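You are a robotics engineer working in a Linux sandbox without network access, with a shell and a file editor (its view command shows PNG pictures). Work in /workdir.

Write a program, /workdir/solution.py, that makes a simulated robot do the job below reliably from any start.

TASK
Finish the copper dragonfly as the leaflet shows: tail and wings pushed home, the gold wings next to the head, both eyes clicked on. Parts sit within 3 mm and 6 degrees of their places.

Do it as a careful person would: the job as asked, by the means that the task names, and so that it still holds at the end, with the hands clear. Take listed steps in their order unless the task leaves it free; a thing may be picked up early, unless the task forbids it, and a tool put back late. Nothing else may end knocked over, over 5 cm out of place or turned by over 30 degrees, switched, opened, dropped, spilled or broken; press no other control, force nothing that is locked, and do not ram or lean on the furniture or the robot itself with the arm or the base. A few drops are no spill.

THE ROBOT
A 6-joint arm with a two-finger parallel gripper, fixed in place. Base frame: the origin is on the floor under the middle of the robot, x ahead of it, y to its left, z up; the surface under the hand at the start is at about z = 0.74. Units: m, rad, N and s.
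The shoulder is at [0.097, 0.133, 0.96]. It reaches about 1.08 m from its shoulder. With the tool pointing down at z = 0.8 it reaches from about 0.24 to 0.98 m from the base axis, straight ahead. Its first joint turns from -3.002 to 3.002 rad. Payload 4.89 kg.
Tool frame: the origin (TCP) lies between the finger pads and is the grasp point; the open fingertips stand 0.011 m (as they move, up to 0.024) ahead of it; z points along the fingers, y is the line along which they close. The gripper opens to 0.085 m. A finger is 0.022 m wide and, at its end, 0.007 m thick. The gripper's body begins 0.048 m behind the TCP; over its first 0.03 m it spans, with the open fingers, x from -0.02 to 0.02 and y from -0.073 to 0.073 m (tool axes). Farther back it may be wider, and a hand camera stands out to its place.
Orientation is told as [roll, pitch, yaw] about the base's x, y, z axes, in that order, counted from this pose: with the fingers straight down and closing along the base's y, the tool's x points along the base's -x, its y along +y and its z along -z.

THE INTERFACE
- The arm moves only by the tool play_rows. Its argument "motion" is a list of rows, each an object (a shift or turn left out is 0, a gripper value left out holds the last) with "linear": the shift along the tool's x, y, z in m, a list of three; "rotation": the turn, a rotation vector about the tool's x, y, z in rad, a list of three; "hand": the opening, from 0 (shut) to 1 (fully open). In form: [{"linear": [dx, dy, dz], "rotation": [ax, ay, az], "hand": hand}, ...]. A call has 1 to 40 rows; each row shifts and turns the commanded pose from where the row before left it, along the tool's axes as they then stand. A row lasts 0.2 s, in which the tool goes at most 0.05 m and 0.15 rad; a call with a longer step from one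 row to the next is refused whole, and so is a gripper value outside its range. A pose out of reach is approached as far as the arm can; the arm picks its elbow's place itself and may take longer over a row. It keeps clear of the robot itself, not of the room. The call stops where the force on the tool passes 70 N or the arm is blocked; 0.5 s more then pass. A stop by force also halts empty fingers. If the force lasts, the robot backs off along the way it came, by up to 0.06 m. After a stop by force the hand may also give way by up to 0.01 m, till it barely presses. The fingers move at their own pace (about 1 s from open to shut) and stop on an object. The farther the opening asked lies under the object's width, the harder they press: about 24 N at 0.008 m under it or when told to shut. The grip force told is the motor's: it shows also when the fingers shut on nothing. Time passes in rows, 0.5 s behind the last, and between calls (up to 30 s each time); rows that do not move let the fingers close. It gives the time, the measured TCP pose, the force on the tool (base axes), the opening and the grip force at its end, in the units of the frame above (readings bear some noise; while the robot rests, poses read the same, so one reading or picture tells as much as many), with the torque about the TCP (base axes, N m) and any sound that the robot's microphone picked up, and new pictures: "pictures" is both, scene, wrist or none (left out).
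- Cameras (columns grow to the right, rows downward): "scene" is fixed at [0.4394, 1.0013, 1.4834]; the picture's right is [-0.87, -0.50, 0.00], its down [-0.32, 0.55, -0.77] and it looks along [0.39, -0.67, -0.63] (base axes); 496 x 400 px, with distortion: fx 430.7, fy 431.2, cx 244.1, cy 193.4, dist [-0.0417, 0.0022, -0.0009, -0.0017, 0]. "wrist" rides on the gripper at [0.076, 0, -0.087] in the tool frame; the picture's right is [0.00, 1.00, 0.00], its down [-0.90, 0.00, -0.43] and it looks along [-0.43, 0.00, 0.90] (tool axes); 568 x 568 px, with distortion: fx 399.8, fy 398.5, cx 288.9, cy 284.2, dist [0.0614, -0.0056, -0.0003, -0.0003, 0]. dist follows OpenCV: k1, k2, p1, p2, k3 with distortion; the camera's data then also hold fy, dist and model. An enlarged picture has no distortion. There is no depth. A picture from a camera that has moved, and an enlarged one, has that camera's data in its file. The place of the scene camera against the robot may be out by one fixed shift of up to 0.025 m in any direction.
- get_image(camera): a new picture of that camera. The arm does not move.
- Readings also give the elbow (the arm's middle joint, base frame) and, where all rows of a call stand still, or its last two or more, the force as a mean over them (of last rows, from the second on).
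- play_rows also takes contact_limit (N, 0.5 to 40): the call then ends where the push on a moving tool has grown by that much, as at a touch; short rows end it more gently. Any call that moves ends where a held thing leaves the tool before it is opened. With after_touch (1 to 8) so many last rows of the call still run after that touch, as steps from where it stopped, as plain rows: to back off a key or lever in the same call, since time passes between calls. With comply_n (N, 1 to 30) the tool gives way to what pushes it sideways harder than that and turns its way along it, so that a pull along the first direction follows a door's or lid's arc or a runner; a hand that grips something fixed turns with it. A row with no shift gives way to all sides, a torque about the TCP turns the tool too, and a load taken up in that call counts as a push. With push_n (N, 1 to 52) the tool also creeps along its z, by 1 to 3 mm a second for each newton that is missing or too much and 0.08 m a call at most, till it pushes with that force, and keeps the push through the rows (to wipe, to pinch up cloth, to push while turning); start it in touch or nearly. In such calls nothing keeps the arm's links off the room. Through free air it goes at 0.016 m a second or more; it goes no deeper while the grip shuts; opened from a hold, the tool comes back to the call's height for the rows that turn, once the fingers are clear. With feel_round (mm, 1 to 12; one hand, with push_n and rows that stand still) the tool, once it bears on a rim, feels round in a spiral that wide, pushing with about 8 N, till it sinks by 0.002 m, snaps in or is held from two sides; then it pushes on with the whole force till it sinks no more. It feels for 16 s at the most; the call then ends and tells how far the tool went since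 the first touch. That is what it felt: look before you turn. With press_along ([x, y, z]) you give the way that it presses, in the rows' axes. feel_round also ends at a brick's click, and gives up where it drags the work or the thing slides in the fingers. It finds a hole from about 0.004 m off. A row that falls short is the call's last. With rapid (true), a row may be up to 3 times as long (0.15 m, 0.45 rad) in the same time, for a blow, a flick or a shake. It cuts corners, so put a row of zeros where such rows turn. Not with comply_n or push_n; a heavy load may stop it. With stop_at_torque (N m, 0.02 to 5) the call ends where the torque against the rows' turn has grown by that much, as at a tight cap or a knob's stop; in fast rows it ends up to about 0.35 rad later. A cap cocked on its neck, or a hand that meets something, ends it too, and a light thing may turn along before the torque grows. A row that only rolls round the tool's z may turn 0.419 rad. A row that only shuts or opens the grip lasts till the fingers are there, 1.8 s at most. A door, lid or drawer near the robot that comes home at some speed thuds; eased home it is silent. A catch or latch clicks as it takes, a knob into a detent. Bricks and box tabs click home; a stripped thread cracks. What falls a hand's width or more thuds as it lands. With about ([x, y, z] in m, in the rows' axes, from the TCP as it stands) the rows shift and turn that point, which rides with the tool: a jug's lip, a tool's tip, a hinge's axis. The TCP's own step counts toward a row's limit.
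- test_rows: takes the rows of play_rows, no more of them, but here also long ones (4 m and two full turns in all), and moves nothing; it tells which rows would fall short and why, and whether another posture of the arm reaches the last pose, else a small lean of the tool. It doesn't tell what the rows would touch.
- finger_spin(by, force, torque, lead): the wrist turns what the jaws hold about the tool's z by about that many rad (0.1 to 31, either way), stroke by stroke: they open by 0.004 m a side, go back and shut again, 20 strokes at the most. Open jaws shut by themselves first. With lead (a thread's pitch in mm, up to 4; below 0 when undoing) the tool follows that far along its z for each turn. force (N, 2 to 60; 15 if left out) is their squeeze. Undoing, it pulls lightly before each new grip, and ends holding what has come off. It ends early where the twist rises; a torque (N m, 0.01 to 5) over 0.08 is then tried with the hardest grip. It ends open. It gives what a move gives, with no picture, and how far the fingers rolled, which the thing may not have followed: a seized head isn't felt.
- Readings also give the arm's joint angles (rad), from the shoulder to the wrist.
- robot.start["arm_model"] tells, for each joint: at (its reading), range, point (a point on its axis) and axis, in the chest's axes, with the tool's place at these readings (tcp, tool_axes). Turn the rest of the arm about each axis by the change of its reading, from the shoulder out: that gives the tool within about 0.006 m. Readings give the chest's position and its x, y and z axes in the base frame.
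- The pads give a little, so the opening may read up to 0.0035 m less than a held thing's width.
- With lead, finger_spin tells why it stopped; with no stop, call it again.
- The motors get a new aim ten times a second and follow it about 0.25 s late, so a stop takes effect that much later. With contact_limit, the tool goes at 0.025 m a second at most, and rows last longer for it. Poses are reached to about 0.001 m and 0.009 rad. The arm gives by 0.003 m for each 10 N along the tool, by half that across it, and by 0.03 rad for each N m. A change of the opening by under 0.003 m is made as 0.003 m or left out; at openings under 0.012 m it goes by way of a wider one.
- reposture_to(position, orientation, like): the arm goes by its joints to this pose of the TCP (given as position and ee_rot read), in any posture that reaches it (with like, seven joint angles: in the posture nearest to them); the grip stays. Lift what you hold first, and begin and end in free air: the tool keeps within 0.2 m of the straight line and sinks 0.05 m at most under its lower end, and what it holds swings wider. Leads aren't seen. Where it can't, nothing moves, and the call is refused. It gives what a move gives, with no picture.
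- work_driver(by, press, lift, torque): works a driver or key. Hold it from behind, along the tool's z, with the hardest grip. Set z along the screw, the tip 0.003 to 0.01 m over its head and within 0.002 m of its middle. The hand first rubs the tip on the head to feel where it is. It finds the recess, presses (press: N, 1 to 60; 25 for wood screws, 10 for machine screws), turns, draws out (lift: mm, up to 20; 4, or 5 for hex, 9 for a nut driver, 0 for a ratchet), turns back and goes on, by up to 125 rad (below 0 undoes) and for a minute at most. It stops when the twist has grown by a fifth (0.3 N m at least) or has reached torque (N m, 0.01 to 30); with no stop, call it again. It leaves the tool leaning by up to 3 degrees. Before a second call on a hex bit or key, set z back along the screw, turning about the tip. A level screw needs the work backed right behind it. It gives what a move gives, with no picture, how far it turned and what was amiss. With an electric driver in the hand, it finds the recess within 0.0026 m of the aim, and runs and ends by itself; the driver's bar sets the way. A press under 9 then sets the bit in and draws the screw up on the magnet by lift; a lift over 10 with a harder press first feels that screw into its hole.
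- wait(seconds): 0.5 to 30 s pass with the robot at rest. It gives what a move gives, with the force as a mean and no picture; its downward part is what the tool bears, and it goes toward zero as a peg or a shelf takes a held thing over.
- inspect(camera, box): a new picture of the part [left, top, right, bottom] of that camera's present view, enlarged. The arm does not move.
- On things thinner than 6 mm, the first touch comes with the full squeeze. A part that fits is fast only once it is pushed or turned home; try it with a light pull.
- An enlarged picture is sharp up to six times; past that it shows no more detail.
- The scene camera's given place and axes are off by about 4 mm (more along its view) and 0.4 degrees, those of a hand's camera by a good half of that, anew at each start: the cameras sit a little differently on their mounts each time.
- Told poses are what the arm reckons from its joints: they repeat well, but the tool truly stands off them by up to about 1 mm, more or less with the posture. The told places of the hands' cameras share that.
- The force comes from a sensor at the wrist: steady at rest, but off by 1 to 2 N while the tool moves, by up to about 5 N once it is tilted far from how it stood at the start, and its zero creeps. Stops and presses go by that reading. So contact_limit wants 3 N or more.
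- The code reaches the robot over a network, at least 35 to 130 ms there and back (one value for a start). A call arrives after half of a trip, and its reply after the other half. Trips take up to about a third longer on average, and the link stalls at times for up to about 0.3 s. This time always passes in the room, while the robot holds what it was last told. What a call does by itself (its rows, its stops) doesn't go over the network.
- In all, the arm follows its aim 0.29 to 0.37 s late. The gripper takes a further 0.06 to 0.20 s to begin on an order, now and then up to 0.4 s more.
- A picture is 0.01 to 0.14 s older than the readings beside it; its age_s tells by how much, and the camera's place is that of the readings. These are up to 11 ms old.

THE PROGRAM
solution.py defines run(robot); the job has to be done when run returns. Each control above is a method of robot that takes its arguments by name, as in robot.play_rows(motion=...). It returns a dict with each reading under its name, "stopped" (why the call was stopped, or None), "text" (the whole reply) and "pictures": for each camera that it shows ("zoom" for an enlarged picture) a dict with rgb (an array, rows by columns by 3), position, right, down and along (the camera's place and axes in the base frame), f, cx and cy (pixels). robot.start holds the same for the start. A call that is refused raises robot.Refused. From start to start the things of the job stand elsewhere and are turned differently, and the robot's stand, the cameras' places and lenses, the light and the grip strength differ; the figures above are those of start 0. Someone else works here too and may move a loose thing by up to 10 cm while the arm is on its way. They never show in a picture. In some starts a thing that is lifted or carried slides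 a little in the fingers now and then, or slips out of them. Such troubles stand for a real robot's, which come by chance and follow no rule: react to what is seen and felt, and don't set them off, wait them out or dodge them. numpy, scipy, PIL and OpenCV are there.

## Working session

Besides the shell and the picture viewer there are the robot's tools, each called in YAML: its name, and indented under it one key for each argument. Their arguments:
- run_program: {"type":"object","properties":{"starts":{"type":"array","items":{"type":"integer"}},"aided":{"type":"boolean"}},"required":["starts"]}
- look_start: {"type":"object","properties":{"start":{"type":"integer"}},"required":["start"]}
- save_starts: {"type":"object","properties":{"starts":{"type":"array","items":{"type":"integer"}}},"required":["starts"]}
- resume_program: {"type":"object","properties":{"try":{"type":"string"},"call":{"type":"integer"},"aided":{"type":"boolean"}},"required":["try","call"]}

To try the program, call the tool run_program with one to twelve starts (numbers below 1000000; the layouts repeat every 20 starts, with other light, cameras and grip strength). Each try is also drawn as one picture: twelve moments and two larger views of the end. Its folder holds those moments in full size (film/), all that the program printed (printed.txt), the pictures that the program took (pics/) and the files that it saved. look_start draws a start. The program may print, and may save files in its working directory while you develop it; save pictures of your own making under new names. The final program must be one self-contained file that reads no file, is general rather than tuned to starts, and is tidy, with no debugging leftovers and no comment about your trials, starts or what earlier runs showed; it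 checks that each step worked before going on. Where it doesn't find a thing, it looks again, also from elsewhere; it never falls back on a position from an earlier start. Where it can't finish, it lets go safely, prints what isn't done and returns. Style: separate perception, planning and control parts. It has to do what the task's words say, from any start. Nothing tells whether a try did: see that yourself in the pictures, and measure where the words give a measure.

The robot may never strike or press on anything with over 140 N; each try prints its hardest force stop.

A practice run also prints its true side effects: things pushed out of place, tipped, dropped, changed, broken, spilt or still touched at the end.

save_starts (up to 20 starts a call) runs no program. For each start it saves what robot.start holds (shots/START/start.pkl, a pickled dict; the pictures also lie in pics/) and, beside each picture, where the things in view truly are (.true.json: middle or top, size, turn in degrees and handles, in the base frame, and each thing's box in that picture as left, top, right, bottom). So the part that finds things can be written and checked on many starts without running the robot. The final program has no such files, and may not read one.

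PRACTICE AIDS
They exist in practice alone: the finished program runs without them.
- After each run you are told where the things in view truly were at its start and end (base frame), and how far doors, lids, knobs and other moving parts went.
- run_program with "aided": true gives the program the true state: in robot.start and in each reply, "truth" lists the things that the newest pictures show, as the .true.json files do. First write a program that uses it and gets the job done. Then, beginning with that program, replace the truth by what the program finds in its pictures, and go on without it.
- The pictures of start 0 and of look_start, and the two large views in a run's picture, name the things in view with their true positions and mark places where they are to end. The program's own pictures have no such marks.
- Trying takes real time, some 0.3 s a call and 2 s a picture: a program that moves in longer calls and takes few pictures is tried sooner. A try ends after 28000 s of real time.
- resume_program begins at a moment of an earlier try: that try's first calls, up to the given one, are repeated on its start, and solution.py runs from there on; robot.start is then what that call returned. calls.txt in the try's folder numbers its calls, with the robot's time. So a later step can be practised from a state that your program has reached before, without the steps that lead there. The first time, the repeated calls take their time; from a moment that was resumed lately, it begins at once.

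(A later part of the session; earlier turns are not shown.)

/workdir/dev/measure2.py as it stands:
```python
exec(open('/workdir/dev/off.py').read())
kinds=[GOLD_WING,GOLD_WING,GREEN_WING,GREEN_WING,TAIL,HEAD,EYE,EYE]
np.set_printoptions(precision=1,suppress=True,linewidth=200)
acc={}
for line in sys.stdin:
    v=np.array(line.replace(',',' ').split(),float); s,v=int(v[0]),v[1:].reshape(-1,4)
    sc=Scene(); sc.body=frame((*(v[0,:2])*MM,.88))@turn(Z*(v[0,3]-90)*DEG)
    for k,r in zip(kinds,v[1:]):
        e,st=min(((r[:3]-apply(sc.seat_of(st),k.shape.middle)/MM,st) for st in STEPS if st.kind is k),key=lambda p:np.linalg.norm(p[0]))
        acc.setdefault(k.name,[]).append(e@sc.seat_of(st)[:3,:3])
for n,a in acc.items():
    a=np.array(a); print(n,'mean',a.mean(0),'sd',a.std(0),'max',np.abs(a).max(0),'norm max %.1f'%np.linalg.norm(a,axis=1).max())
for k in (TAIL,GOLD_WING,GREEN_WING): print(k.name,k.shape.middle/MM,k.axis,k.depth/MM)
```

run_program:
  starts: [97,98,99,101,105,106,107,108,109,110,111,112]

```text
start 97: the program ran to its end; ended at 1188 s after 503 calls; force stops 0; side effects: none; picture: runs/038_start97/film.png
truly, at the start (base frame, m): dragonfly body middle [0.9, -0.022, 0.817], turned -99.0 degrees; narrow gold wing middle [0.623, 0.242, 0.774], turned 91.0 degrees; narrow gold wing middle [0.664, -0.251, 0.774], turned -105.0 degrees; broad green wing middle [0.708, 0.236, 0.774], turned 91.0 degrees; broad green wing middle [0.748, -0.266, 0.774], turned -105.0 degrees; jointed tail middle [0.829, -0.29, 0.774], turned -105.0 degrees; dragonfly head middle [0.76, 0.132, 0.752], turned 167.0 degrees; bead eye middle [0.66, -0.007, 0.748], turned 17.0 degrees; bead eye middle [0.654, 0.094, 0.748], turned 38.0 degrees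; head board middle [0.705, 0.239, 0.756], turned -89.0 degrees
truly, at the end (base frame, m): dragonfly body middle [0.9, -0.022, 0.817], turned -99.0 degrees; narrow gold wing middle [0.86, -0.1, 0.905], turned -110.0 degrees; narrow gold wing middle [0.887, 0.066, 0.905], turned 92.0 degrees; broad green wing middle [0.917, -0.101, 0.903], turned -84.0 degrees; broad green wing middle [0.941, 0.049, 0.903], turned 66.0 degrees; jointed tail middle [0.997, -0.037, 0.9], turned -9.0 degrees; dragonfly head middle [0.855, -0.014, 0.887], turned -100.0 degrees; bead eye middle [0.853, -0.028, 0.904], turned 19.0 degrees; bead eye middle [0.857, -0.001, 0.904], turned 95.0 degrees; tail board middle [0.744, -0.267, 0.757], turned -105.0 degrees; head board middle [0.705, 0.239, 0.756], turned -89.0 degrees
Looking again, as the green wing slipped out of the fingers.
Looking again, as the gold wing slipped out of the fingers.
Looking again, as the eye slipped out of the fingers.
Looking again, as the eye slipped out of the fingers.
The dragonfly is finished.

start 98: the program ran to its end; ended at 571 s after 290 calls; force stops 0; side effects: none; picture: runs/038_start98/film.png
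truly, at the start (base frame, m): dragonfly body middle [0.96, 0.085, 0.817], turned -142.0 degrees; narrow gold wing middle [0.725, 0.447, 0.774], turned 65.0 degrees; narrow gold wing middle [0.774, -0.137, 0.774], turned -102.0 degrees; broad green wing middle [0.799, 0.405, 0.774], turned 65.0 degrees; broad green wing middle [0.859, -0.147, 0.774], turned -102.0 degrees; jointed tail middle [0.942, -0.166, 0.774], turned -102.0 degrees; dragonfly head middle [0.791, 0.301, 0.754], turned -18.0 degrees; bead eye middle [0.808, 0.117, 0.748], turned 36.0 degrees; bead eye middle [0.726, 0.082, 0.748], turned 30.0 degrees; tail board middle [0.856, -0.149, 0.757], turned -102.0 degrees
truly, at the end (base frame, m): dragonfly body middle [0.96, 0.085, 0.817], turned -142.0 degrees; narrow gold wing middle [1.01, 0.158, 0.905], turned 49.0 degrees; narrow gold wing middle [0.877, 0.055, 0.905], turned -153.0 degrees; broad green wing middle [1.038, 0.109, 0.903], turned 23.0 degrees; broad green wing middle [0.919, 0.015, 0.903], turned -127.0 degrees; jointed tail middle [1.02, 0.008, 0.899], turned -52.0 degrees; dragonfly head middle [0.932, 0.121, 0.887], turned 38.0 degrees; bead eye middle [0.921, 0.113, 0.904], turned 28.0 degrees; bead eye middle [0.942, 0.13, 0.904], turned 7.0 degrees; tail board middle [0.856, -0.149, 0.757], turned -102.0 degrees; head board middle [0.798, 0.408, 0.756], turned -115.0 degrees; dragonfly leaflet middle [1.113, 0.488, 0.873], turned -74.0 degrees
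The dragonfly is finished.

start 99: the program ran to its end; ended at 805 s after 398 calls; force stops 0; side effects: none; picture: runs/038_start99/film.png
truly, at the start (base frame, m): dragonfly body middle [0.954, 0.17, 0.817], turned 14.0 degrees; narrow gold wing middle [0.658, 0.481, 0.774], turned 60.0 degrees; narrow gold wing middle [0.705, -0.07, 0.774], turned -101.0 degrees; broad green wing middle [0.728, 0.432, 0.774], turned 60.0 degrees; broad green wing middle [0.789, -0.08, 0.774], turned -101.0 degrees; jointed tail middle [0.872, -0.099, 0.774], turned -101.0 degrees; dragonfly head middle [0.923, 0.326, 0.754], turned 95.0 degrees; bead eye middle [0.655, 0.213, 0.748], turned 31.0 degrees; bead eye middle [0.613, 0.238, 0.748], turned -111.0 degrees; tail board middle [0.786, -0.081, 0.757], turned -101.0 degrees
truly, at the end (base frame, m): dragonfly body middle [0.962, 0.114, 0.817], turned 14.0 degrees; narrow gold wing middle [1.05, 0.108, 0.905], turned 3.0 degrees; narrow gold wing middle [0.887, 0.067, 0.905], turned -155.0 degrees; broad green wing middle [1.028, 0.161, 0.903], turned 29.0 degrees; broad green wing middle [0.881, 0.124, 0.903], turned 179.0 degrees; jointed tail middle [0.938, 0.209, 0.899], turned 104.0 degrees; dragonfly head middle [0.973, 0.069, 0.887], turned 15.0 degrees; bead eye middle [0.986, 0.073, 0.904], turned -1.0 degrees; bead eye middle [0.96, 0.065, 0.904], turned -131.0 degrees; tail board middle [0.786, -0.081, 0.757], turned -101.0 degrees
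Looking again, as the head can't be fitted as it sits in the fingers.
Looking again, as the head can't be fitted as it sits in the fingers.
The dragonfly is finished.

start 101: the program ran to its end; ended at 1155 s after 519 calls; force stops 0; side effects: none; picture: runs/038_start101/film.png
truly, at the start (base frame, m): dragonfly body middle [0.807, -0.029, 0.817], turned -160.0 degrees; narrow gold wing middle [0.611, 0.284, 0.774], turned 117.0 degrees; narrow gold wing middle [0.632, -0.252, 0.774], turned -102.0 degrees; broad green wing middle [0.69, 0.316, 0.774], turned 117.0 degrees; broad green wing middle [0.717, -0.263, 0.774], turned -102.0 degrees; jointed tail middle [0.799, -0.284, 0.774], turned -102.0 degrees; dragonfly head middle [0.846, 0.262, 0.752], turned -136.0 degrees; bead eye middle [0.517, 0.172, 0.748], turned 165.0 degrees; bead eye middle [0.574, -0.101, 0.748], turned 65.0 degrees; tail board middle [0.714, -0.265, 0.757], turned -102.0 degrees
truly, at the end (base frame, m): dragonfly body middle [0.807, -0.029, 0.817], turned -160.0 degrees; narrow gold wing middle [0.877, 0.025, 0.905], turned 31.0 degrees; narrow gold wing middle [0.719, -0.033, 0.905], turned -171.0 degrees; broad green wing middle [0.889, -0.031, 0.903], turned 5.0 degrees; broad green wing middle [0.746, -0.083, 0.903], turned -145.0 degrees; jointed tail middle [0.841, -0.121, 0.899], turned -69.0 degrees; dragonfly head middle [0.791, 0.014, 0.887], turned -160.0 degrees; bead eye middle [0.804, 0.019, 0.904], turned -4.0 degrees; bead eye middle [0.778, 0.009, 0.904], turned -179.0 degrees; tail board middle [0.714, -0.265, 0.757], turned -102.0 degrees; dragonfly leaflet middle [0.998, 0.313, 0.873], turned -79.0 degrees; head board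 middle [0.687, 0.317, 0.756], turned -63.0 degrees
Looking again, as the head slipped out of the fingers.
Looking again, as the head slipped out of the fingers.
Looking again, as the eye is not to be made out in the fingers.
The dragonfly is finished.

start 105: the program ran to its end; ended at 580 s after 276 calls; force stops 0; side effects: none; picture: runs/038_start105/film.png
truly, at the start (base frame, m): dragonfly body middle [0.823, 0.071, 0.817], turned -14.0 degrees; narrow gold wing middle [0.595, 0.397, 0.774], turned 112.0 degrees; narrow gold wing middle [0.763, -0.196, 0.774], turned -75.0 degrees; broad green wing middle [0.677, 0.421, 0.774], turned 112.0 degrees; broad green wing middle [0.843, -0.166, 0.774], turned -75.0 degrees; jointed tail middle [0.926, -0.147, 0.774], turned -75.0 degrees; dragonfly head middle [0.885, 0.306, 0.754], turned 94.0 degrees; bead eye middle [0.639, 0.122, 0.748], turned 62.0 degrees; bead eye middle [0.623, -0.024, 0.748], turned 63.0 degrees
truly, at the end (base frame, m): dragonfly body middle [0.823, 0.071, 0.817], turned -14.0 degrees; narrow gold wing middle [0.735, 0.064, 0.905], turned 178.0 degrees; narrow gold wing middle [0.899, 0.025, 0.905], turned -25.0 degrees; broad green wing middle [0.756, 0.118, 0.903], turned 151.0 degrees; broad green wing middle [0.904, 0.082, 0.903], turned 1.0 degrees; jointed tail middle [0.846, 0.166, 0.899], turned 77.0 degrees; dragonfly head middle [0.812, 0.026, 0.887], turned 166.0 degrees; bead eye middle [0.825, 0.023, 0.904], turned -166.0 degrees; bead eye middle [0.799, 0.029, 0.904], turned -171.0 degrees; tail board middle [0.842, -0.17, 0.757], turned -75.0 degrees
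The dragonfly is finished.

start 106: the program ran to its end; ended at 676 s after 330 calls; force stops 0; side effects: none; picture: runs/038_start106/film.png
truly, at the start (base frame, m): dragonfly body middle [0.843, 0.141, 0.817], turned -3.0 degrees; narrow gold wing middle [0.608, 0.349, 0.774], turned 82.0 degrees; narrow gold wing middle [0.68, -0.079, 0.774], turned -102.0 degrees; broad green wing middle [0.691, 0.33, 0.774], turned 82.0 degrees; broad green wing middle [0.765, -0.089, 0.774], turned -102.0 degrees; jointed tail middle [0.848, -0.109, 0.774], turned -102.0 degrees; dragonfly head middle [0.796, 0.294, 0.772], turned 131.0 degrees; bead eye middle [0.685, 0.154, 0.748], turned 113.0 degrees; bead eye middle [0.608, 0.139, 0.748], turned 16.0 degrees; head board middle [0.689, 0.333, 0.756], turned -98.0 degrees
truly, at the end (base frame, m): dragonfly body middle [0.843, 0.141, 0.817], turned -3.0 degrees; narrow gold wing middle [0.758, 0.12, 0.905], turned -173.0 degrees; narrow gold wing middle [0.926, 0.109, 0.905], turned -14.0 degrees; broad green wing middle [0.921, 0.166, 0.903], turned 12.0 degrees; broad green wing middle [0.769, 0.175, 0.903], turned 162.0 degrees; jointed tail middle [0.849, 0.239, 0.899], turned 87.0 degrees; dragonfly head middle [0.84, 0.095, 0.887], turned -3.0 degrees; bead eye middle [0.854, 0.094, 0.904], turned 138.0 degrees; bead eye middle [0.827, 0.096, 0.904], turned -106.0 degrees; tail board middle [0.762, -0.091, 0.757], turned -102.0 degrees; head board middle [0.689, 0.333, 0.756], turned -98.0 degrees
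The dragonfly is finished.

start 107: the program ran to its end; ended at 797 s after 373 calls; force stops 0; side effects: none; picture: runs/038_start107/film.png
truly, at the start (base frame, m): dragonfly body middle [0.878, 0.198, 0.817], turned -157.0 degrees; narrow gold wing middle [0.686, 0.455, 0.774], turned 95.0 degrees; narrow gold wing middle [0.729, -0.013, 0.774], turned -98.0 degrees; broad green wing middle [0.771, 0.456, 0.774], turned 95.0 degrees; broad green wing middle [0.814, -0.017, 0.774], turned -98.0 degrees; jointed tail middle [0.898, -0.032, 0.774], turned -98.0 degrees; dragonfly head middle [0.906, 0.366, 0.754], turned 81.0 degrees; bead eye middle [0.605, 0.209, 0.748], turned -135.0 degrees; bead eye middle [0.726, 0.141, 0.748], turned -99.0 degrees; head board middle [0.768, 0.458, 0.756], turned -85.0 degrees
truly, at the end (base frame, m): dragonfly body middle [0.878, 0.198, 0.817], turned -157.0 degrees; narrow gold wing middle [0.945, 0.256, 0.905], turned 34.0 degrees; narrow gold wing middle [0.79, 0.19, 0.905], turned -168.0 degrees; broad green wing middle [0.82, 0.141, 0.903], turned -142.0 degrees; broad green wing middle [0.96, 0.201, 0.903], turned 8.0 degrees; jointed tail middle [0.918, 0.109, 0.899], turned -66.0 degrees; dragonfly head middle [0.86, 0.24, 0.887], turned -157.0 degrees; bead eye middle [0.872, 0.246, 0.904], turned 34.0 degrees; bead eye middle [0.848, 0.235, 0.904], turned -161.0 degrees; head board middle [0.768, 0.458, 0.756], turned -85.0 degrees; tail board middle [0.811, -0.019, 0.757], turned -98.0 degrees; dragonfly leaflet middle [1.059, 0.589, 0.873], turned -93.0 degrees
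Looking again, as the green wing slipped out of the fingers.
Looking again, as the left green wing can't be fitted as it sits in the fingers.
The dragonfly is finished.

start 108: the program ran to its end; ended at 1300 s after 535 calls; force stops 0; side effects: none; picture: runs/038_start108/film.png
truly, at the start (base frame, m): dragonfly body middle [0.718, 0.137, 0.817], turned 98.0 degrees; narrow gold wing middle [0.497, 0.43, 0.774], turned 89.0 degrees; narrow gold wing middle [0.685, -0.088, 0.774], turned -104.0 degrees; broad green wing middle [0.581, 0.421, 0.774], turned 89.0 degrees; broad green wing middle [0.769, -0.102, 0.774], turned -104.0 degrees; jointed tail middle [0.851, -0.125, 0.774], turned -104.0 degrees; dragonfly head middle [0.756, 0.27, 0.754], turned -12.0 degrees; bead eye middle [0.588, 0.114, 0.748], turned -9.0 degrees; bead eye middle [0.493, 0.073, 0.748], turned -151.0 degrees; head board middle [0.579, 0.423, 0.756], turned -91.0 degrees
truly, at the end (base frame, m): dragonfly body middle [0.718, 0.137, 0.817], turned 98.0 degrees; narrow gold wing middle [0.757, 0.058, 0.905], turned -71.0 degrees; narrow gold wing middle [0.733, 0.224, 0.905], turned 87.0 degrees; broad green wing middle [0.678, 0.208, 0.903], turned 113.0 degrees; broad green wing middle [0.699, 0.058, 0.903], turned -97.0 degrees; jointed tail middle [0.621, 0.123, 0.899], turned -171.0 degrees; dragonfly head middle [0.764, 0.144, 0.887], turned -80.0 degrees; bead eye middle [0.766, 0.13, 0.904], turned 117.0 degrees; bead eye middle [0.761, 0.157, 0.904], turned 42.0 degrees; tail board middle [0.765, -0.103, 0.757], turned -104.0 degrees; dragonfly leaflet middle [0.954, 0.428, 0.873], turned -77.0 degrees; head board middle [0.579, 0.423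, 0.756], turned -91.0 degrees
Looking again, as the green wing slipped out of the fingers.
Looking again, as the green wing slipped out of the fingers.
Looking again, as the head slipped out of the fingers.
Looking again, as the head slipped out of the fingers.
The dragonfly is finished.

start 109: the program ran to its end; ended at 1105 s after 530 calls; force stops 0; side effects: none; picture: runs/038_start109/film.png
truly, at the start (base frame, m): dragonfly body middle [0.843, 0.142, 0.817], turned -158.0 degrees; narrow gold wing middle [0.726, 0.37, 0.774], turned 116.0 degrees; narrow gold wing middle [0.721, -0.101, 0.774], turned -104.0 degrees; broad green wing middle [0.806, 0.4, 0.774], turned 116.0 degrees; broad green wing middle [0.806, -0.114, 0.774], turned -104.0 degrees; jointed tail middle [0.888, -0.136, 0.774], turned -104.0 degrees; dragonfly head middle [0.903, 0.327, 0.754], turned 63.0 degrees; bead eye middle [0.7, 0.037, 0.748], turned 103.0 degrees; bead eye middle [0.634, 0.169, 0.748], turned -31.0 degrees
truly, at the end (base frame, m): dragonfly body middle [0.843, 0.142, 0.817], turned -158.0 degrees; narrow gold wing middle [0.911, 0.198, 0.905], turned 33.0 degrees; narrow gold wing middle [0.755, 0.135, 0.905], turned -169.0 degrees; broad green wing middle [0.925, 0.142, 0.903], turned 7.0 degrees; broad green wing middle [0.784, 0.085, 0.903], turned -143.0 degrees; jointed tail middle [0.88, 0.051, 0.9], turned -68.0 degrees; dragonfly head middle [0.826, 0.184, 0.887], turned -158.0 degrees; bead eye middle [0.813, 0.179, 0.904], turned 36.0 degrees; bead eye middle [0.838, 0.189, 0.904], turned -78.0 degrees; head board middle [0.802, 0.401, 0.756], turned -64.0 degrees; tail board middle [0.803, -0.116, 0.757],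 turned -104.0 degrees; dragonfly leaflet middle [1.079, 0.478, 0.873], turned -84.0 degrees
Looking again, as the head slipped out of the fingers.
Looking again, as the eye has slid off the pads.
Looking again, as the eye slipped out of the fingers.
The dragonfly is finished.

start 110: the program ran to its end; ended at 765 s after 362 calls; force stops 0; side effects: none; picture: runs/038_start110/film.png
truly, at the start (base frame, m): dragonfly body middle [0.827, 0.177, 0.817], turned 5.0 degrees; narrow gold wing middle [0.706, 0.368, 0.774], turned 121.0 degrees; narrow gold wing middle [0.666, -0.139, 0.774], turned -55.0 degrees; broad green wing middle [0.783, 0.406, 0.774], turned 121.0 degrees; broad green wing middle [0.732, -0.084, 0.774], turned -55.0 degrees; jointed tail middle [0.803, -0.037, 0.774], turned -55.0 degrees; dragonfly head middle [0.884, 0.379, 0.772], turned 172.0 degrees; bead eye middle [0.661, 0.205, 0.748], turned -135.0 degrees; bead eye middle [0.603, 0.222, 0.748], turned -163.0 degrees; tail board middle [0.731, -0.088, 0.757], turned -55.0 degrees
truly, at the end (base frame, m): dragonfly body middle [0.827, 0.177, 0.817], turned 5.0 degrees; narrow gold wing middle [0.913, 0.159, 0.905], turned -6.0 degrees; narrow gold wing middle [0.745, 0.144, 0.905], turned -164.0 degrees; broad green wing middle [0.748, 0.2, 0.903], turned 170.0 degrees; broad green wing middle [0.9, 0.214, 0.903], turned 20.0 degrees; jointed tail middle [0.817, 0.275, 0.9], turned 96.0 degrees; dragonfly head middle [0.831, 0.132, 0.887], turned -174.0 degrees; bead eye middle [0.844, 0.133, 0.904], turned 159.0 degrees; bead eye middle [0.818, 0.13, 0.904], turned -21.0 degrees; tail board middle [0.731, -0.088, 0.757], turned -55.0 degrees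; head board middle [0.779, 0.407, 0.756], turned -59.0 degrees; dragonfly leaflet middle [1.085, 0.417, 0.873], turned -86.0 degrees
Looking again, as the right gold wing can't be fitted as it sits in the fingers.
Looking again, as the eye is not where it was.
The dragonfly is finished.

start 111: the program ran to its end; ended at 768 s after 352 calls; force stops 0; side effects: none; picture: runs/038_start111/film.png
truly, at the start (base frame, m): dragonfly body middle [0.707, 0.182, 0.817], turned -114.0 degrees; narrow gold wing middle [0.643, 0.466, 0.774], turned 89.0 degrees; narrow gold wing middle [0.666, -0.128, 0.774], turned -65.0 degrees; broad green wing middle [0.728, 0.457, 0.774], turned 89.0 degrees; broad green wing middle [0.74, -0.085, 0.774], turned -65.0 degrees; jointed tail middle [0.818, -0.051, 0.774], turned -65.0 degrees; dragonfly head middle [0.857, 0.407, 0.754], turned 108.0 degrees; bead eye middle [0.686, 0.304, 0.748], turned 38.0 degrees; bead eye middle [0.588, 0.189, 0.748], turned 29.0 degrees; tail board middle [0.739, -0.088, 0.757], turned -65.0 degrees
truly, at the end (base frame, m): dragonfly body middle [0.707, 0.182, 0.817], turned -114.0 degrees; narrow gold wing middle [0.648, 0.116, 0.905], turned -125.0 degrees; narrow gold wing middle [0.718, 0.269, 0.905], turned 77.0 degrees; broad green wing middle [0.766, 0.238, 0.903], turned 50.0 degrees; broad green wing middle [0.703, 0.1, 0.903], turned -99.0 degrees; jointed tail middle [0.796, 0.141, 0.9], turned -24.0 degrees; dragonfly head middle [0.665, 0.201, 0.887], turned 67.0 degrees; bead eye middle [0.66, 0.188, 0.904], turned -150.0 degrees; bead eye middle [0.671, 0.213, 0.904], turned 39.0 degrees; head board middle [0.725, 0.46, 0.756], turned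 -91.0 degrees; tail board middle [0.739, -0.088, 0.757], turned -65.0 degrees
Looking again, as the eye is not where it was.
The dragonfly is finished.

start 112: the program ran to its end; ended at 705 s after 311 calls; force stops 0; side effects: none; picture: runs/038_start112/film.png
truly, at the start (base frame, m): dragonfly body middle [0.658, 0.241, 0.817], turned 142.0 degrees; narrow gold wing middle [0.602, 0.463, 0.774], turned 100.0 degrees; narrow gold wing middle [0.549, -0.002, 0.774], turned -108.0 degrees; broad green wing middle [0.687, 0.471, 0.774], turned 100.0 degrees; broad green wing middle [0.632, -0.021, 0.774], turned -108.0 degrees; jointed tail middle [0.712, -0.049, 0.774], turned -108.0 degrees; dragonfly head middle [0.796, 0.477, 0.772], turned 61.0 degrees; bead eye middle [0.515, 0.343, 0.748], turned -130.0 degrees; bead eye middle [0.521, 0.158, 0.748], turned 79.0 degrees
truly, at the end (base frame, m): dragonfly body middle [0.658, 0.242, 0.817], turned 142.0 degrees; narrow gold wing middle [0.608, 0.315, 0.905], turned 131.0 degrees; narrow gold wing middle [0.74, 0.21, 0.905], turned -27.0 degrees; broad green wing middle [0.58, 0.265, 0.903], turned 157.0 degrees; broad green wing middle [0.699, 0.171, 0.903], turned -53.0 degrees; jointed tail middle [0.597, 0.164, 0.899], turned -128.0 degrees; dragonfly head middle [0.686, 0.278, 0.887], turned 141.0 degrees; bead eye middle [0.697, 0.269, 0.904], turned -157.0 degrees; bead eye middle [0.676, 0.286, 0.904], turned -150.0 degrees; head board middle [0.685, 0.473, 0.756], turned -80.0 degrees; dragonfly leaflet middle [1.005, 0.418, 0.873], turned -77.0 degrees; tail board middle [0.629, -0.022, 0.757], turned -108.0 degrees
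The dragonfly is finished.
```

```bash
cd /workdir; cat >> dev/ends_v10.txt <<E
97 900 -22 817 -99 860 -100 905 -110 887 66 905 92 917 -101 903 -84 941 49 903 66 997 -37 900 -9 855 -14 887 -100 853 -28 904 0 857 -1 904 0
98 960 85 817 -142 1010 158 905 49 877 55 905 -153 1038 109 903 23 919 15 903 -127 1020 8 899 -52 932 121 887 38 921 113 904 0 942 130 904 0
99 962 114 817 14 1050 108 905 3 887 67 905 -155 1028 161 903 29 881 124 903 179 938 209 899 104 973 69 887 15 986 73 904 0 960 65 904 0
101 807 -29 817 -160 877 25 905 31 719 -33 905 -171 889 -31 903 5 746 -83 903 -145 841 -121 899 -69 791 14 887 -160 804 19 904 0 778 9 904 0
105 823 71 817 -14 735 64 905 178 899 25 905 -25 756 118 903 151 904 82 903 1 846 166 899 77 812 26 887 166 825 23 904 0 799 29 904 0
106 843 141 817 -3 758 120 905 -173 926 109 905 -14 921 166 903 12 769 175 903 162 849 239 899 87 840 95 887 -3 854 94 904 0 827 96 904 0
107 878 198 817 -157 945 256 905 34 790 190 905 -168 820 141 903 -142 960 201 903 8 918 109 899 -66 860 240 887 -157 872 246 904 0 848 235 904 0
108 718 137 817 98 757 58 905 -71 733 224 905 87 678 208 903 113 699 58 903 -97 621 123 899 -171 764 144 887 -80 766 130 904 0 761 157 904 0
109 843 142 817 -158 911 198 905 33 755 135 905 -169 925 142 903 7 784 85 903 -143 880 51 900 -68 826 184 887 -158 813 179 904 0 838 189 904 0
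110 827 177 817 5 913 159 905 -6 745 144 905 -164 748 200 903 170 900 214 903 20 817 275 900 96 831 132 887 -174 844 133 904 0 818 130 904 0
111 707 182 817 -114 648 116 905 -125 718 269 905 77 766 238 903 50 703 100 903 -99 796 141 900 -24 665 201 887 67 660 188 904 0 671 213 904 0
112 658 242 817 142 608 315 905 131 740 210 905 -27 580 265 903 157 699 171 903 -53 597 164 899 -128 686 278 887 141 697 269 904 0 676 286 904 0
E
python dev/measure.py < dev/ends_v10.txt; python dev/measure2.py < dev/ends_v10.txt; ls runs/038_start99; grep -c snap runs/038_*/calls.txt; head -5 runs/038_start99/calls.txt | cut -c1-300
```

```text
84 seats 8 raw worst 2.6 mm 1 deg, along the seat 0.5 | fit worst 2.7
104 seats 8 raw worst 2.5 mm 1 deg, along the seat 0.5 | fit worst 2.6
94 seats 8 raw worst 2.7 mm 1 deg, along the seat 0.5 | fit worst 3.3
96 seats 8 raw worst 2.7 mm 1 deg, along the seat 1.0 | fit worst 2.6
97 seats 8 raw worst 2.7 mm 1 deg, along the seat 0.9 | fit worst 2.4
98 seats 8 raw worst 2.4 mm 0 deg, along the seat 0.5 | fit worst 2.6
99 seats 8 raw worst 2.5 mm 1 deg, along the seat 0.5 | fit worst 2.8
101 seats 8 raw worst 2.6 mm 1 deg, along the seat 0.6 | fit worst 2.5
105 seats 8 raw worst 2.7 mm 1 deg, along the seat 0.8 | fit worst 2.6
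106 seats 8 raw worst 2.7 mm 1 deg, along the seat 0.7 | fit worst 2.6
107 seats 8 raw worst 3.1 mm 1 deg, along the seat 0.7 | fit worst 2.6
108 seats 8 raw worst 2.5 mm 2 deg, along the seat 0.5 | fit worst 2.6
109 seats 8 raw worst 2.3 mm 0 deg, along the seat 1.0 | fit worst 2.4
110 seats 8 raw worst 2.6 mm 1 deg, along the seat 1.2 | fit worst 2.6
111 seats 8 raw worst 2.6 mm 1 deg, along the seat 0.7 | fit worst 2.6
112 seats 8 raw worst 3.1 mm 1 deg, along the seat 1.4 | fit worst 2.9
gold wing mean [ 0.1 -0.1 -2.3] sd [0.3 0.8 0.1] max [0.9 1.5 2.5] norm max 2.7
green wing mean [ 0.2  0.1 -2. ] sd [0.4 0.6 0.1] max [1.  1.6 2.2] norm max 2.7
tail mean [ 0.5  0.4 -2.2] sd [0.5 0.8 0.4] max [1.4 2.  2.7] norm max 3.1
head mean [-0.   0.1 -0.5] sd [0.4 0.4 0. ] max [0.9 0.8 0.5] norm max 1.0
eye mean [-0.   0.1 -0.2] sd [0.4 0.5 0. ] max [0.8 1.1 0.2] norm max 1.1
tail [49.6  0.   0. ] [1. 0. 0.] 20.0
gold wing [55.  0.  0.] [1. 0. 0.] 20.0
green wing [47.5  0.   0. ] [1. 0. 0.] 20.0
calls.txt
film
film.png
pics
printed.txt
solution.py
runs/038_start101/calls.txt:0
runs/038_start105/calls.txt:0
runs/038_start106/calls.txt:0
runs/038_start107/calls.txt:0
runs/038_start108/calls.txt:0
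runs/038_start109/calls.txt:0
runs/038_start110/calls.txt:0
runs/038_start111/calls.txt:0
runs/038_start112/calls.txt:0
runs/038_start97/calls.txt:0
runs/038_start98/calls.txt:0
runs/038_start99/calls.txt:0
1 0.9 s play_rows
2 3.2 s play_rows
3 3.2 s get_image
4 6.4 s play_rows
5 6.4 s get_image
```

View /workdir/runs/038_start99/film.png

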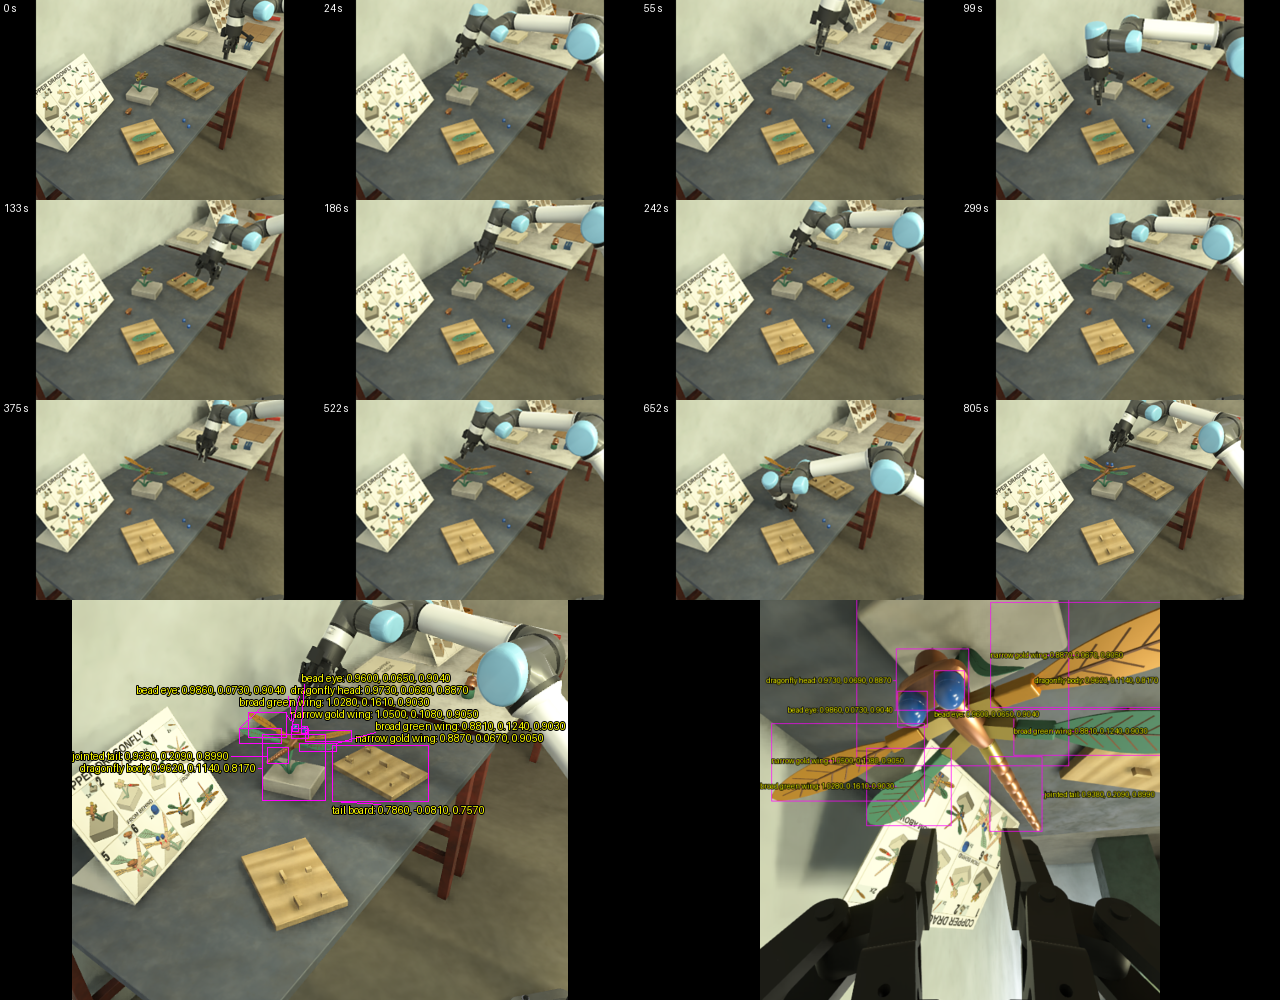

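View /workdir/runs/038_start109/film.png

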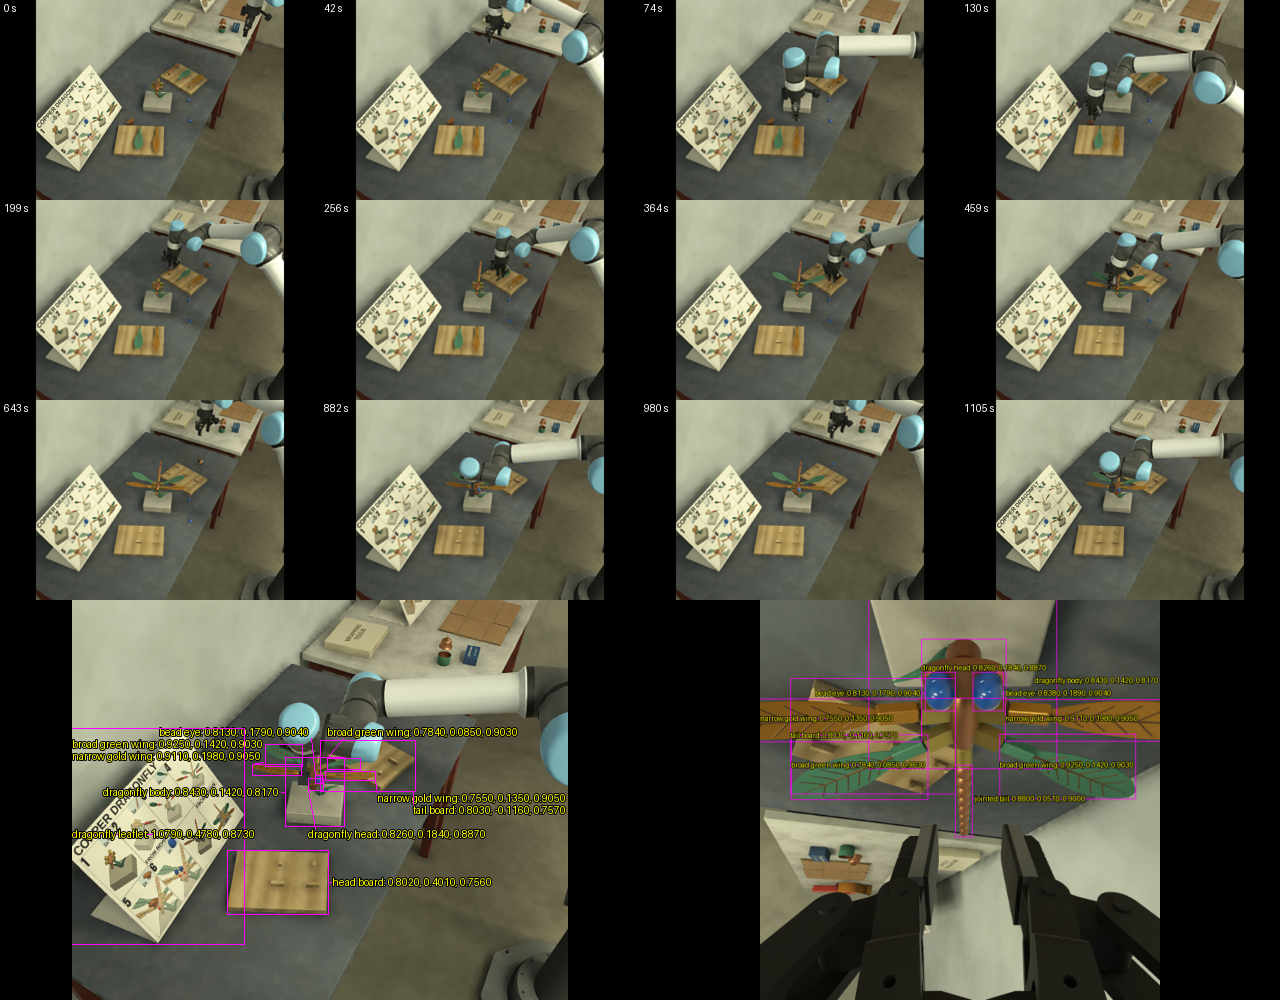

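```bash
cd /workdir && cat src/75_scout.py; cat dev/off.py | head -60; ls runs/038_start107/pics | tail -8; cat runs/038_start107/pics/$(ls runs/038_start107/pics | grep json | tail -1)
```

```text
class Scout:
    """Carries the wrist camera about and keeps the scene up to date."""

    # Rounds of wide views: the radius and azimuth of the middle of each, and the camera's elevation.
    ROUNDS = [[(0.68, -0.25, 1.33), (0.68, 0.3, 1.33), (0.68, 0.85, 1.33),
               (0.95, 0.65, 1.12), (0.95, 0.25, 1.12), (0.95, -0.15, 1.12)],
              [(0.85, -0.5, 1.3), (0.55, 0.0, 1.4), (0.55, 0.6, 1.4), (0.85, 1.0, 1.3),
               (0.9, 0.5, 1.3), (0.9, 0.05, 1.3), (0.8, 0.25, 0.9)]]

    def __init__(self, arm, scene, planner):
        self.arm, self.scene, self.planner = arm, scene, planner
        self.table_colour = None
        self.calibrated = False

    def bearings(self, spot, aside, elevation):
        return facings(self.arm.mount, heading(spot) + aside, elevation)

    def move_to_see(self, marks, attitudes, away, screens=(), earlier=()):
        arm, space = self.arm, self.planner.space()
        arm.go(space, choose_viewpoint(space, arm.load, arm.mount, attitudes, marks, away,
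                                       list(screens), arm.in_hand, earlier))

    # ---- The whole table ----

    def survey(self, stations):
        views = []
        for radius, azimuth, elevation in stations:
            spot = np.array([radius * np.cos(azimuth), radius * np.sin(azimuth), self.scene.table])
            self.move_to_see(spot[None], self.bearings(spot, 0, elevation), 0.6)
            views.append(self.arm.look())
        survey = Survey(views, self.scene.table, self.table_colour)
        self.table_colour = survey.table_colour
        return survey

    def missing(self, kind):
        """How many parts of a kind are not accounted for."""
        parts = self.scene.loose + ([self.arm.held] if self.arm.held else [])
        return (sum(step.kind is kind and step not in self.scene.fitted for step in STEPS)
                - sum(part.kind is kind for part in parts))

    def take_stock(self):
        """Finds everything afresh, with a second round of views for what the first one misses."""
        scene = self.scene
        for number, stations in enumerate(self.ROUNDS):
            survey = self.survey(stations)
            if number == 0:
                scene.loose, scene.clearings = list(filter(survey.confirms, scene.loose)), survey.clearings(0.06)
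                scene.leaflets, scene.boards = survey.leaflets(), survey.boards(scene.boards)
                scene.table_middle, body_found = survey.table_middle(), False
            if not body_found:
                body_found = any(self.find_body(spot) for spot in survey.bodies() if scene.from_edge(spot) > 0)
            if body_found:
                for kind in (TAIL, GREEN_WING, GOLD_WING, HEAD, EYE):
                    self.find_parts(kind, survey)
                if not any(self.missing(step.kind) for step in STEPS):
                    return
        if not body_found:
            raise Trouble("the body is not to be seen")

    # ---- The body and what is fitted to it ----

    def body_view(self, pose, attitudes, margin):
        marks = apply(pose, BODY.centres)
        self.move_to_see(marks, attitudes, 0.2)
        return self.arm.look_at(marks, margin)

    def find_body(self, spot):
        scene = self.scene
        view = self.body_view(frame(spot), self.bearings(spot, 0, 1.35), 0.05)
        attitudes = [frame(Z * spot[2]) @ spin for spin in spins_about(Z, 60)]
        fit = spot_body(view, attitudes, spot, scene.fitted_to)
        if fit.score > LIKELY and not self.calibrated:
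            views = [view] + [self.body_view(fit.pose, self.bearings(spot, aside, elevation), 0.025)
                              for aside, elevation in ((1.5, 1.1), (0, 0.65), (-1.5, 1.1))]
            fit, error = calibrate(fit.pose, views)
            if fit.score < SURE:
                return False
            self.arm.adjust_camera(error, views)
            fit.pose, self.calibrated = self.arm.camera_shift @ fit.pose, True
            scene.table = fit.pose[2, 3] - BODY_HEIGHT
        if fit.score > LIKELY:
            scene.body = fit.pose
        return fit.score > LIKELY

    def track_body(self, view):
        scene = self.scene
        fit = track(BODY, scene.body, view, (3, 3, 0.3, 0.02, 0.02, 2), scene.fitted_to(scene.body))
        if fit.score < LIKELY:
            raise Trouble("the body is not where it was")
        scene.body = fit.pose

    def track_fitted(self, step, view, lifts=(0,)):
        """Measures a fitted part, which may stand off its seat by about any of the lifts."""
        scene, kind = self.scene, step.kind
        seat, along = scene.seat_of(step), np.abs(kind.axis)
        spread, fits = np.r_[0.1 + 2 * along, kind.play], []
        for lift in lifts:
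            fits.append(refine(kind.shape, seat @ frame(kind.axis * lift), [view], spread, 2.5 * MM,
                               seat[:3, :3], seat[:3, 3], scene.dragonfly(without=step)))
            if fits[-1].score > SURE:
                break
        if best_of(fits).score > LIKELY:
            scene.fitted[step] = rigid(inv(scene.body) @ best_of(fits).pose)
        return best_of(fits).score > LIKELY

    def sight_seat(self, step, tool):
        """Measures the step's seat from above, with the hand turned as it will be there."""
        body = self.scene.body
        attitudes = [(0, tool[:3, :3])] + [(cost + 2, axes) for cost, axes in self.bearings(body[:3, 3], 0, 1.3)]
        view = self.body_view(body, attitudes, 0.03)
        self.track_body(view)
        if step.on and not self.track_fitted(step.on, view):
            raise Trouble(f"the {step.on.name} is not on its seat")

    def inspect(self, steps):
        """Measures how the steps' parts sit: wings and tail from above, head and eyes from low down."""
        scene = self.scene
        for upright, group in itertools.groupby(steps, lambda step: step.kind.axis[2] > 0):
            unseen = list(group)
            for aside in (0, 0.8):
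                if upright:
                    attitudes = facings(self.arm.mount, heading(-scene.body[:3, 0]) + aside, 0.65)
                    attitudes = [(cost + 8 * max(-axes[2, 2] - 0.8, 0), axes) for cost, axes in attitudes]
                else:
                    attitudes = self.bearings(scene.body[:3, 3], aside, 1.35)
                view = self.body_view(scene.body, attitudes, 0.035 if upright else 0.055)
                self.track_body(view)
                unseen = [step for step in unseen
                          if not self.track_fitted(step, view, np.arange(0, step.kind.depth + MM, 3 * MM))]
                if not unseen:
                    break
            for step in unseen:
                del scene.fitted[step]
            if unseen:
                raise Trouble(f"the {unseen[0].name} is not on its seat")

    # ---- Loose parts ----

    def part_view(self, marks, aside, elevation, margin, earlier=()):
        self.move_to_see(marks, self.bearings(marks.mean(0), aside, elevation), 0.33,
                         self.scene.dragonfly() + self.scene.leaflets, earlier)
        return self.arm.look_at(marks, margin)

    def find_part(self, kind, spot):
        """Looks near the spot for a part of this kind, at rest or else leaning, and enters it in the scene."""
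        scene, views = self.scene, []

        def look(centre, aside, elevation):
            marks = centre + box(1, 1, (0,)) * max(kind.size / 3, 0.03)
            views.append(self.part_view(marks, aside, elevation, kind.size * 0.45 + 0.015, views))
            return Survey(views, scene.table, self.table_colour)

        def judged(fit):
            return fit if survey.confirms(Part(kind, fit.pose)) else Fit(fit.pose, 0.0)

        look(spot, 0, 1.35)
        survey = look(spot, 0.8, 0.95)
        fit = judged(recognise(kind, views, scene.attitudes(kind, spot), spot, scene.dragonfly()))
        cloud = survey.cloud(kind, spot, scene.coloured()) if fit.score < SURE else []
        if len(cloud) > 100:
            survey = look(cloud.mean(0), -0.8, 1.0)
            cloud = survey.cloud(kind, cloud.mean(0), scene.coloured())
            for order in (views[::-1], views):
                if len(cloud) > 100 and fit.score < SURE:
                    leaning = recognise(kind, order, tumbled(kind, cloud), cloud.mean(0), scene.dragonfly())
                    fit = best_of([fit, judged(leaning)])
        return fit.score > FOUND and scene.enter(Part(kind, scene.settled(kind, fit.pose)))

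    def find_parts(self, kind, survey):
        scene, tried = self.scene, []
        while self.missing(kind) and len(tried) < 5:
            spots = survey.spots(kind.colour, 0.03 if kind.racked else 0.015, scene.coloured(), scene.body[:3, 3])
            spots = [spot for spot in spots
                     if scene.from_edge(spot) > 0 and all(np.linalg.norm(spot - other) > 0.025 for other in tried)]
            if not spots:
                break
            tried.append(spots[0])
            with suppress(NoWay):
                self.find_part(kind, spots[0])

    def track_part(self, part, view):
        """Corrects a loose part's pose by a view."""
        fit = track(part.kind.shape, part.pose, view, (3, 3, 0.5, 0.5, 0.5, 2), self.scene.dragonfly())
        if fit.score < LIKELY:
            self.scene.loose.remove(part)
            raise Trouble(f"the {part.kind.name} is not where it was")
        part.pose = fit.pose

    def track_held(self, view, drift):
        arm = self.arm
        bare = copy.copy(view)
        bare.hand = view.hand[:1]
        fit = fit_in_hand(arm.held, bare, drift, [(BODY, self.scene.body)])
        if fit.score > 0.45:
            arm.held.pose = rigid(fit.pose)
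            view.hand = bare.hand + [(arm.held.kind.shape, arm.tool @ fit.pose)]
        return fit.score > 0.45

    def look_in_hand(self, *others, drift=-Z):
        """Measures the held part, which has most likely moved along `drift`; the view takes in the other points too."""
        arm = self.arm
        if arm.gap < arm.held_width - 4 * MM:
            raise Misheld(f"the {arm.held.kind.name} has slid off the pads")
        view = arm.look_at(np.vstack([apply(arm.tool @ arm.held.pose, arm.held.kind.skin), *others]), 0.018)
        if not self.track_held(view, drift):
            raise Misheld(f"the {arm.held.kind.name} is not to be made out in the fingers")
        return view
import glob,pickle,sys,time
for _f in sorted(glob.glob('/workdir/src/*.py')): exec(compile(open(_f).read(),_f,'exec'))
np.set_printoptions(precision=2,suppress=True,linewidth=200)
def load(i):
    f=[g for g in glob.glob(f'/workdir/runs/00[789]_start{i}/data.pkl')][0]
    return pickle.load(open(f,'rb'))
def start(i): return pickle.load(open(f'/workdir/shots/{i}/start.pkl','rb'))
def mont(ims,nc,out='/workdir/pics/a.png',s=1):
    ims=list(ims)
    while len(ims)%nc: ims.append(0*ims[0])
    im=np.vstack([np.hstack(ims[i:i+nc]) for i in range(0,len(ims),nc)])
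    cv2.imwrite(out,cv2.resize(im,None,fx=s,fy=s,interpolation=cv2.INTER_AREA)[:,:,::-1])
def overlay(view,items,text=''):
    im=view.rgb.copy()
    for shape,pose in items:
        _,px,n=view.outline(shape,pose)
        if len(px):
            ok=np.abs(view.edges_near(px,n,4)).min(1)<1.3
            for q,o in zip(px,ok): cv2.circle(im,tuple(np.round(q*16).astype(int)),22,(0,255,255) if o else (255,0,0),-1,cv2.LINE_AA,4)
    cv2.putText(im,text,(5,25),0,0.8,(255,0,255),2)
    return im
def mkview(p,tool,gap,err=np.eye(4)): return View(p,camera_pose(p)@err,tool,[(finger_shape(gap),np.eye(4))])
KIND={'narrow gold wing':GOLD_WING,'broad green wing':GREEN_WING,'jointed tail':TAIL,'dragonfly head':HEAD,'bead eye':EYE}
def true_scene(i):
    import os
    T,log=load(i); sc=Scene()
    for t in T:
        P=frame([*t['centre'][:2],.74])@turn(Z*t['yaw']*DEG); n=t['name']
        if 'body' in n: sc.body=frame(Z*.14)@P@turn(-Z*np.pi/2)
        elif 'board' in n: sc.boards.append((board_bulk(1 if 'tail' in n else -1),P))
        elif 'leaf' in n: sc.leaflets.append((LEAFLET_BULK,P@frame((0,-.095,0))@turn(Z*np.pi/2)))
        else:
            k=KIND[n]
            if k.racked: A=frame(Z*.034)
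            else: A=frame(Z*(.018 if t['foot_top_z'][0]>.75 else 0))@(turn(Z*np.pi*(i!=15))@k.rests[1] if t['tilt']>40 else k.rests[0])
            sc.loose.append(Part(k,P@frame(-apply(A,k.shape.middle)*(1,1,0))@A))
    f=f'/tmp/clear{i}.npy'
    if not os.path.exists(f): np.save(f,Survey([mkview(p,t,g) for tag,p,t,g in log[:3]],0.74).clearings(0.06))
    sc.clearings=np.load(f)
    f=f'/tmp/tab{i}.npz'
    if not os.path.exists(f):
        R=Run(sorted(glob.glob(f'/workdir/runs/0[12][019]_start{i}/views.pkl'))[-1].split('/')[3]); s=Survey([R.view(n) for n in sorted(R.V)[:6]],0.74)
        np.savez(f,m=s.table_middle(),c=s.clearings(0.06))
    sc.table_middle,sc.clearings=np.load(f)['m'],np.load(f)['c']
    return sc
KN={k.name:k for k in (TAIL,GREEN_WING,GOLD_WING,HEAD,EYE)}
class Run:
    def __init__(s,name):
        s.V,s.F=pickle.load(open(glob.glob(f'/workdir/runs/{name}/views.pkl')[0],'rb'))
    def view(s,n,held=False):
        p,tool,gap,err,h=s.V[n]
        p={**p,'rgb':cv2.imdecode(p['rgb'],1)}
        v=View(p,p.get('shift',np.eye(4))@camera_pose(p)@err,tool,[(finger_shape(gap),np.eye(4))]+([(KN[h[0]].shape,h[1])] if held and h else []))
        v.tool,v.gap,v.held=tool,gap,(Part(KN[h[0]],h[1]) if h else None)
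        return v
    def fit(s,n,tag=None): return [f for f in s.F if n in f[2] and (tag is None or f[0]==tag)][0]
def saved_scene(name,n=None):
    S=pickle.load(open(f'/workdir/runs/{name}/scenes.pkl','rb')); _,k,d=[s for s in S if n is None or s[0]<=n][-1]; sc=Scene(); sc.__dict__.update(d)
    sc.fitted={STEPS[i]:p for i,p in d['fitted'].items()}; sc.loose=[Part(KN[a],p) for a,p in d['loose']]
    sc.boards=[({7:board_bulk(1),6:board_bulk(-1),1:BOARD}[a],p) for a,p in d['boards']]; sc.leaflets=[(LEAFLET_BULK,p) for p in d['leaflets']]
401_zoom.json
401_zoom.png
406_zoom.json
406_zoom.png
416_zoom.json
416_zoom.png
418_zoom.json
418_zoom.png
{"position": [0.8153, 0.3472, 1.0012], "right": [0.9184, 0.3956, -0.0052], "down": [0.1756, -0.3961, 0.9012], "along": [0.3545, -0.8286, -0.4333], "f": 859.8, "cx": 285.7, "cy": 497.2, "age_s": 0.037}
```

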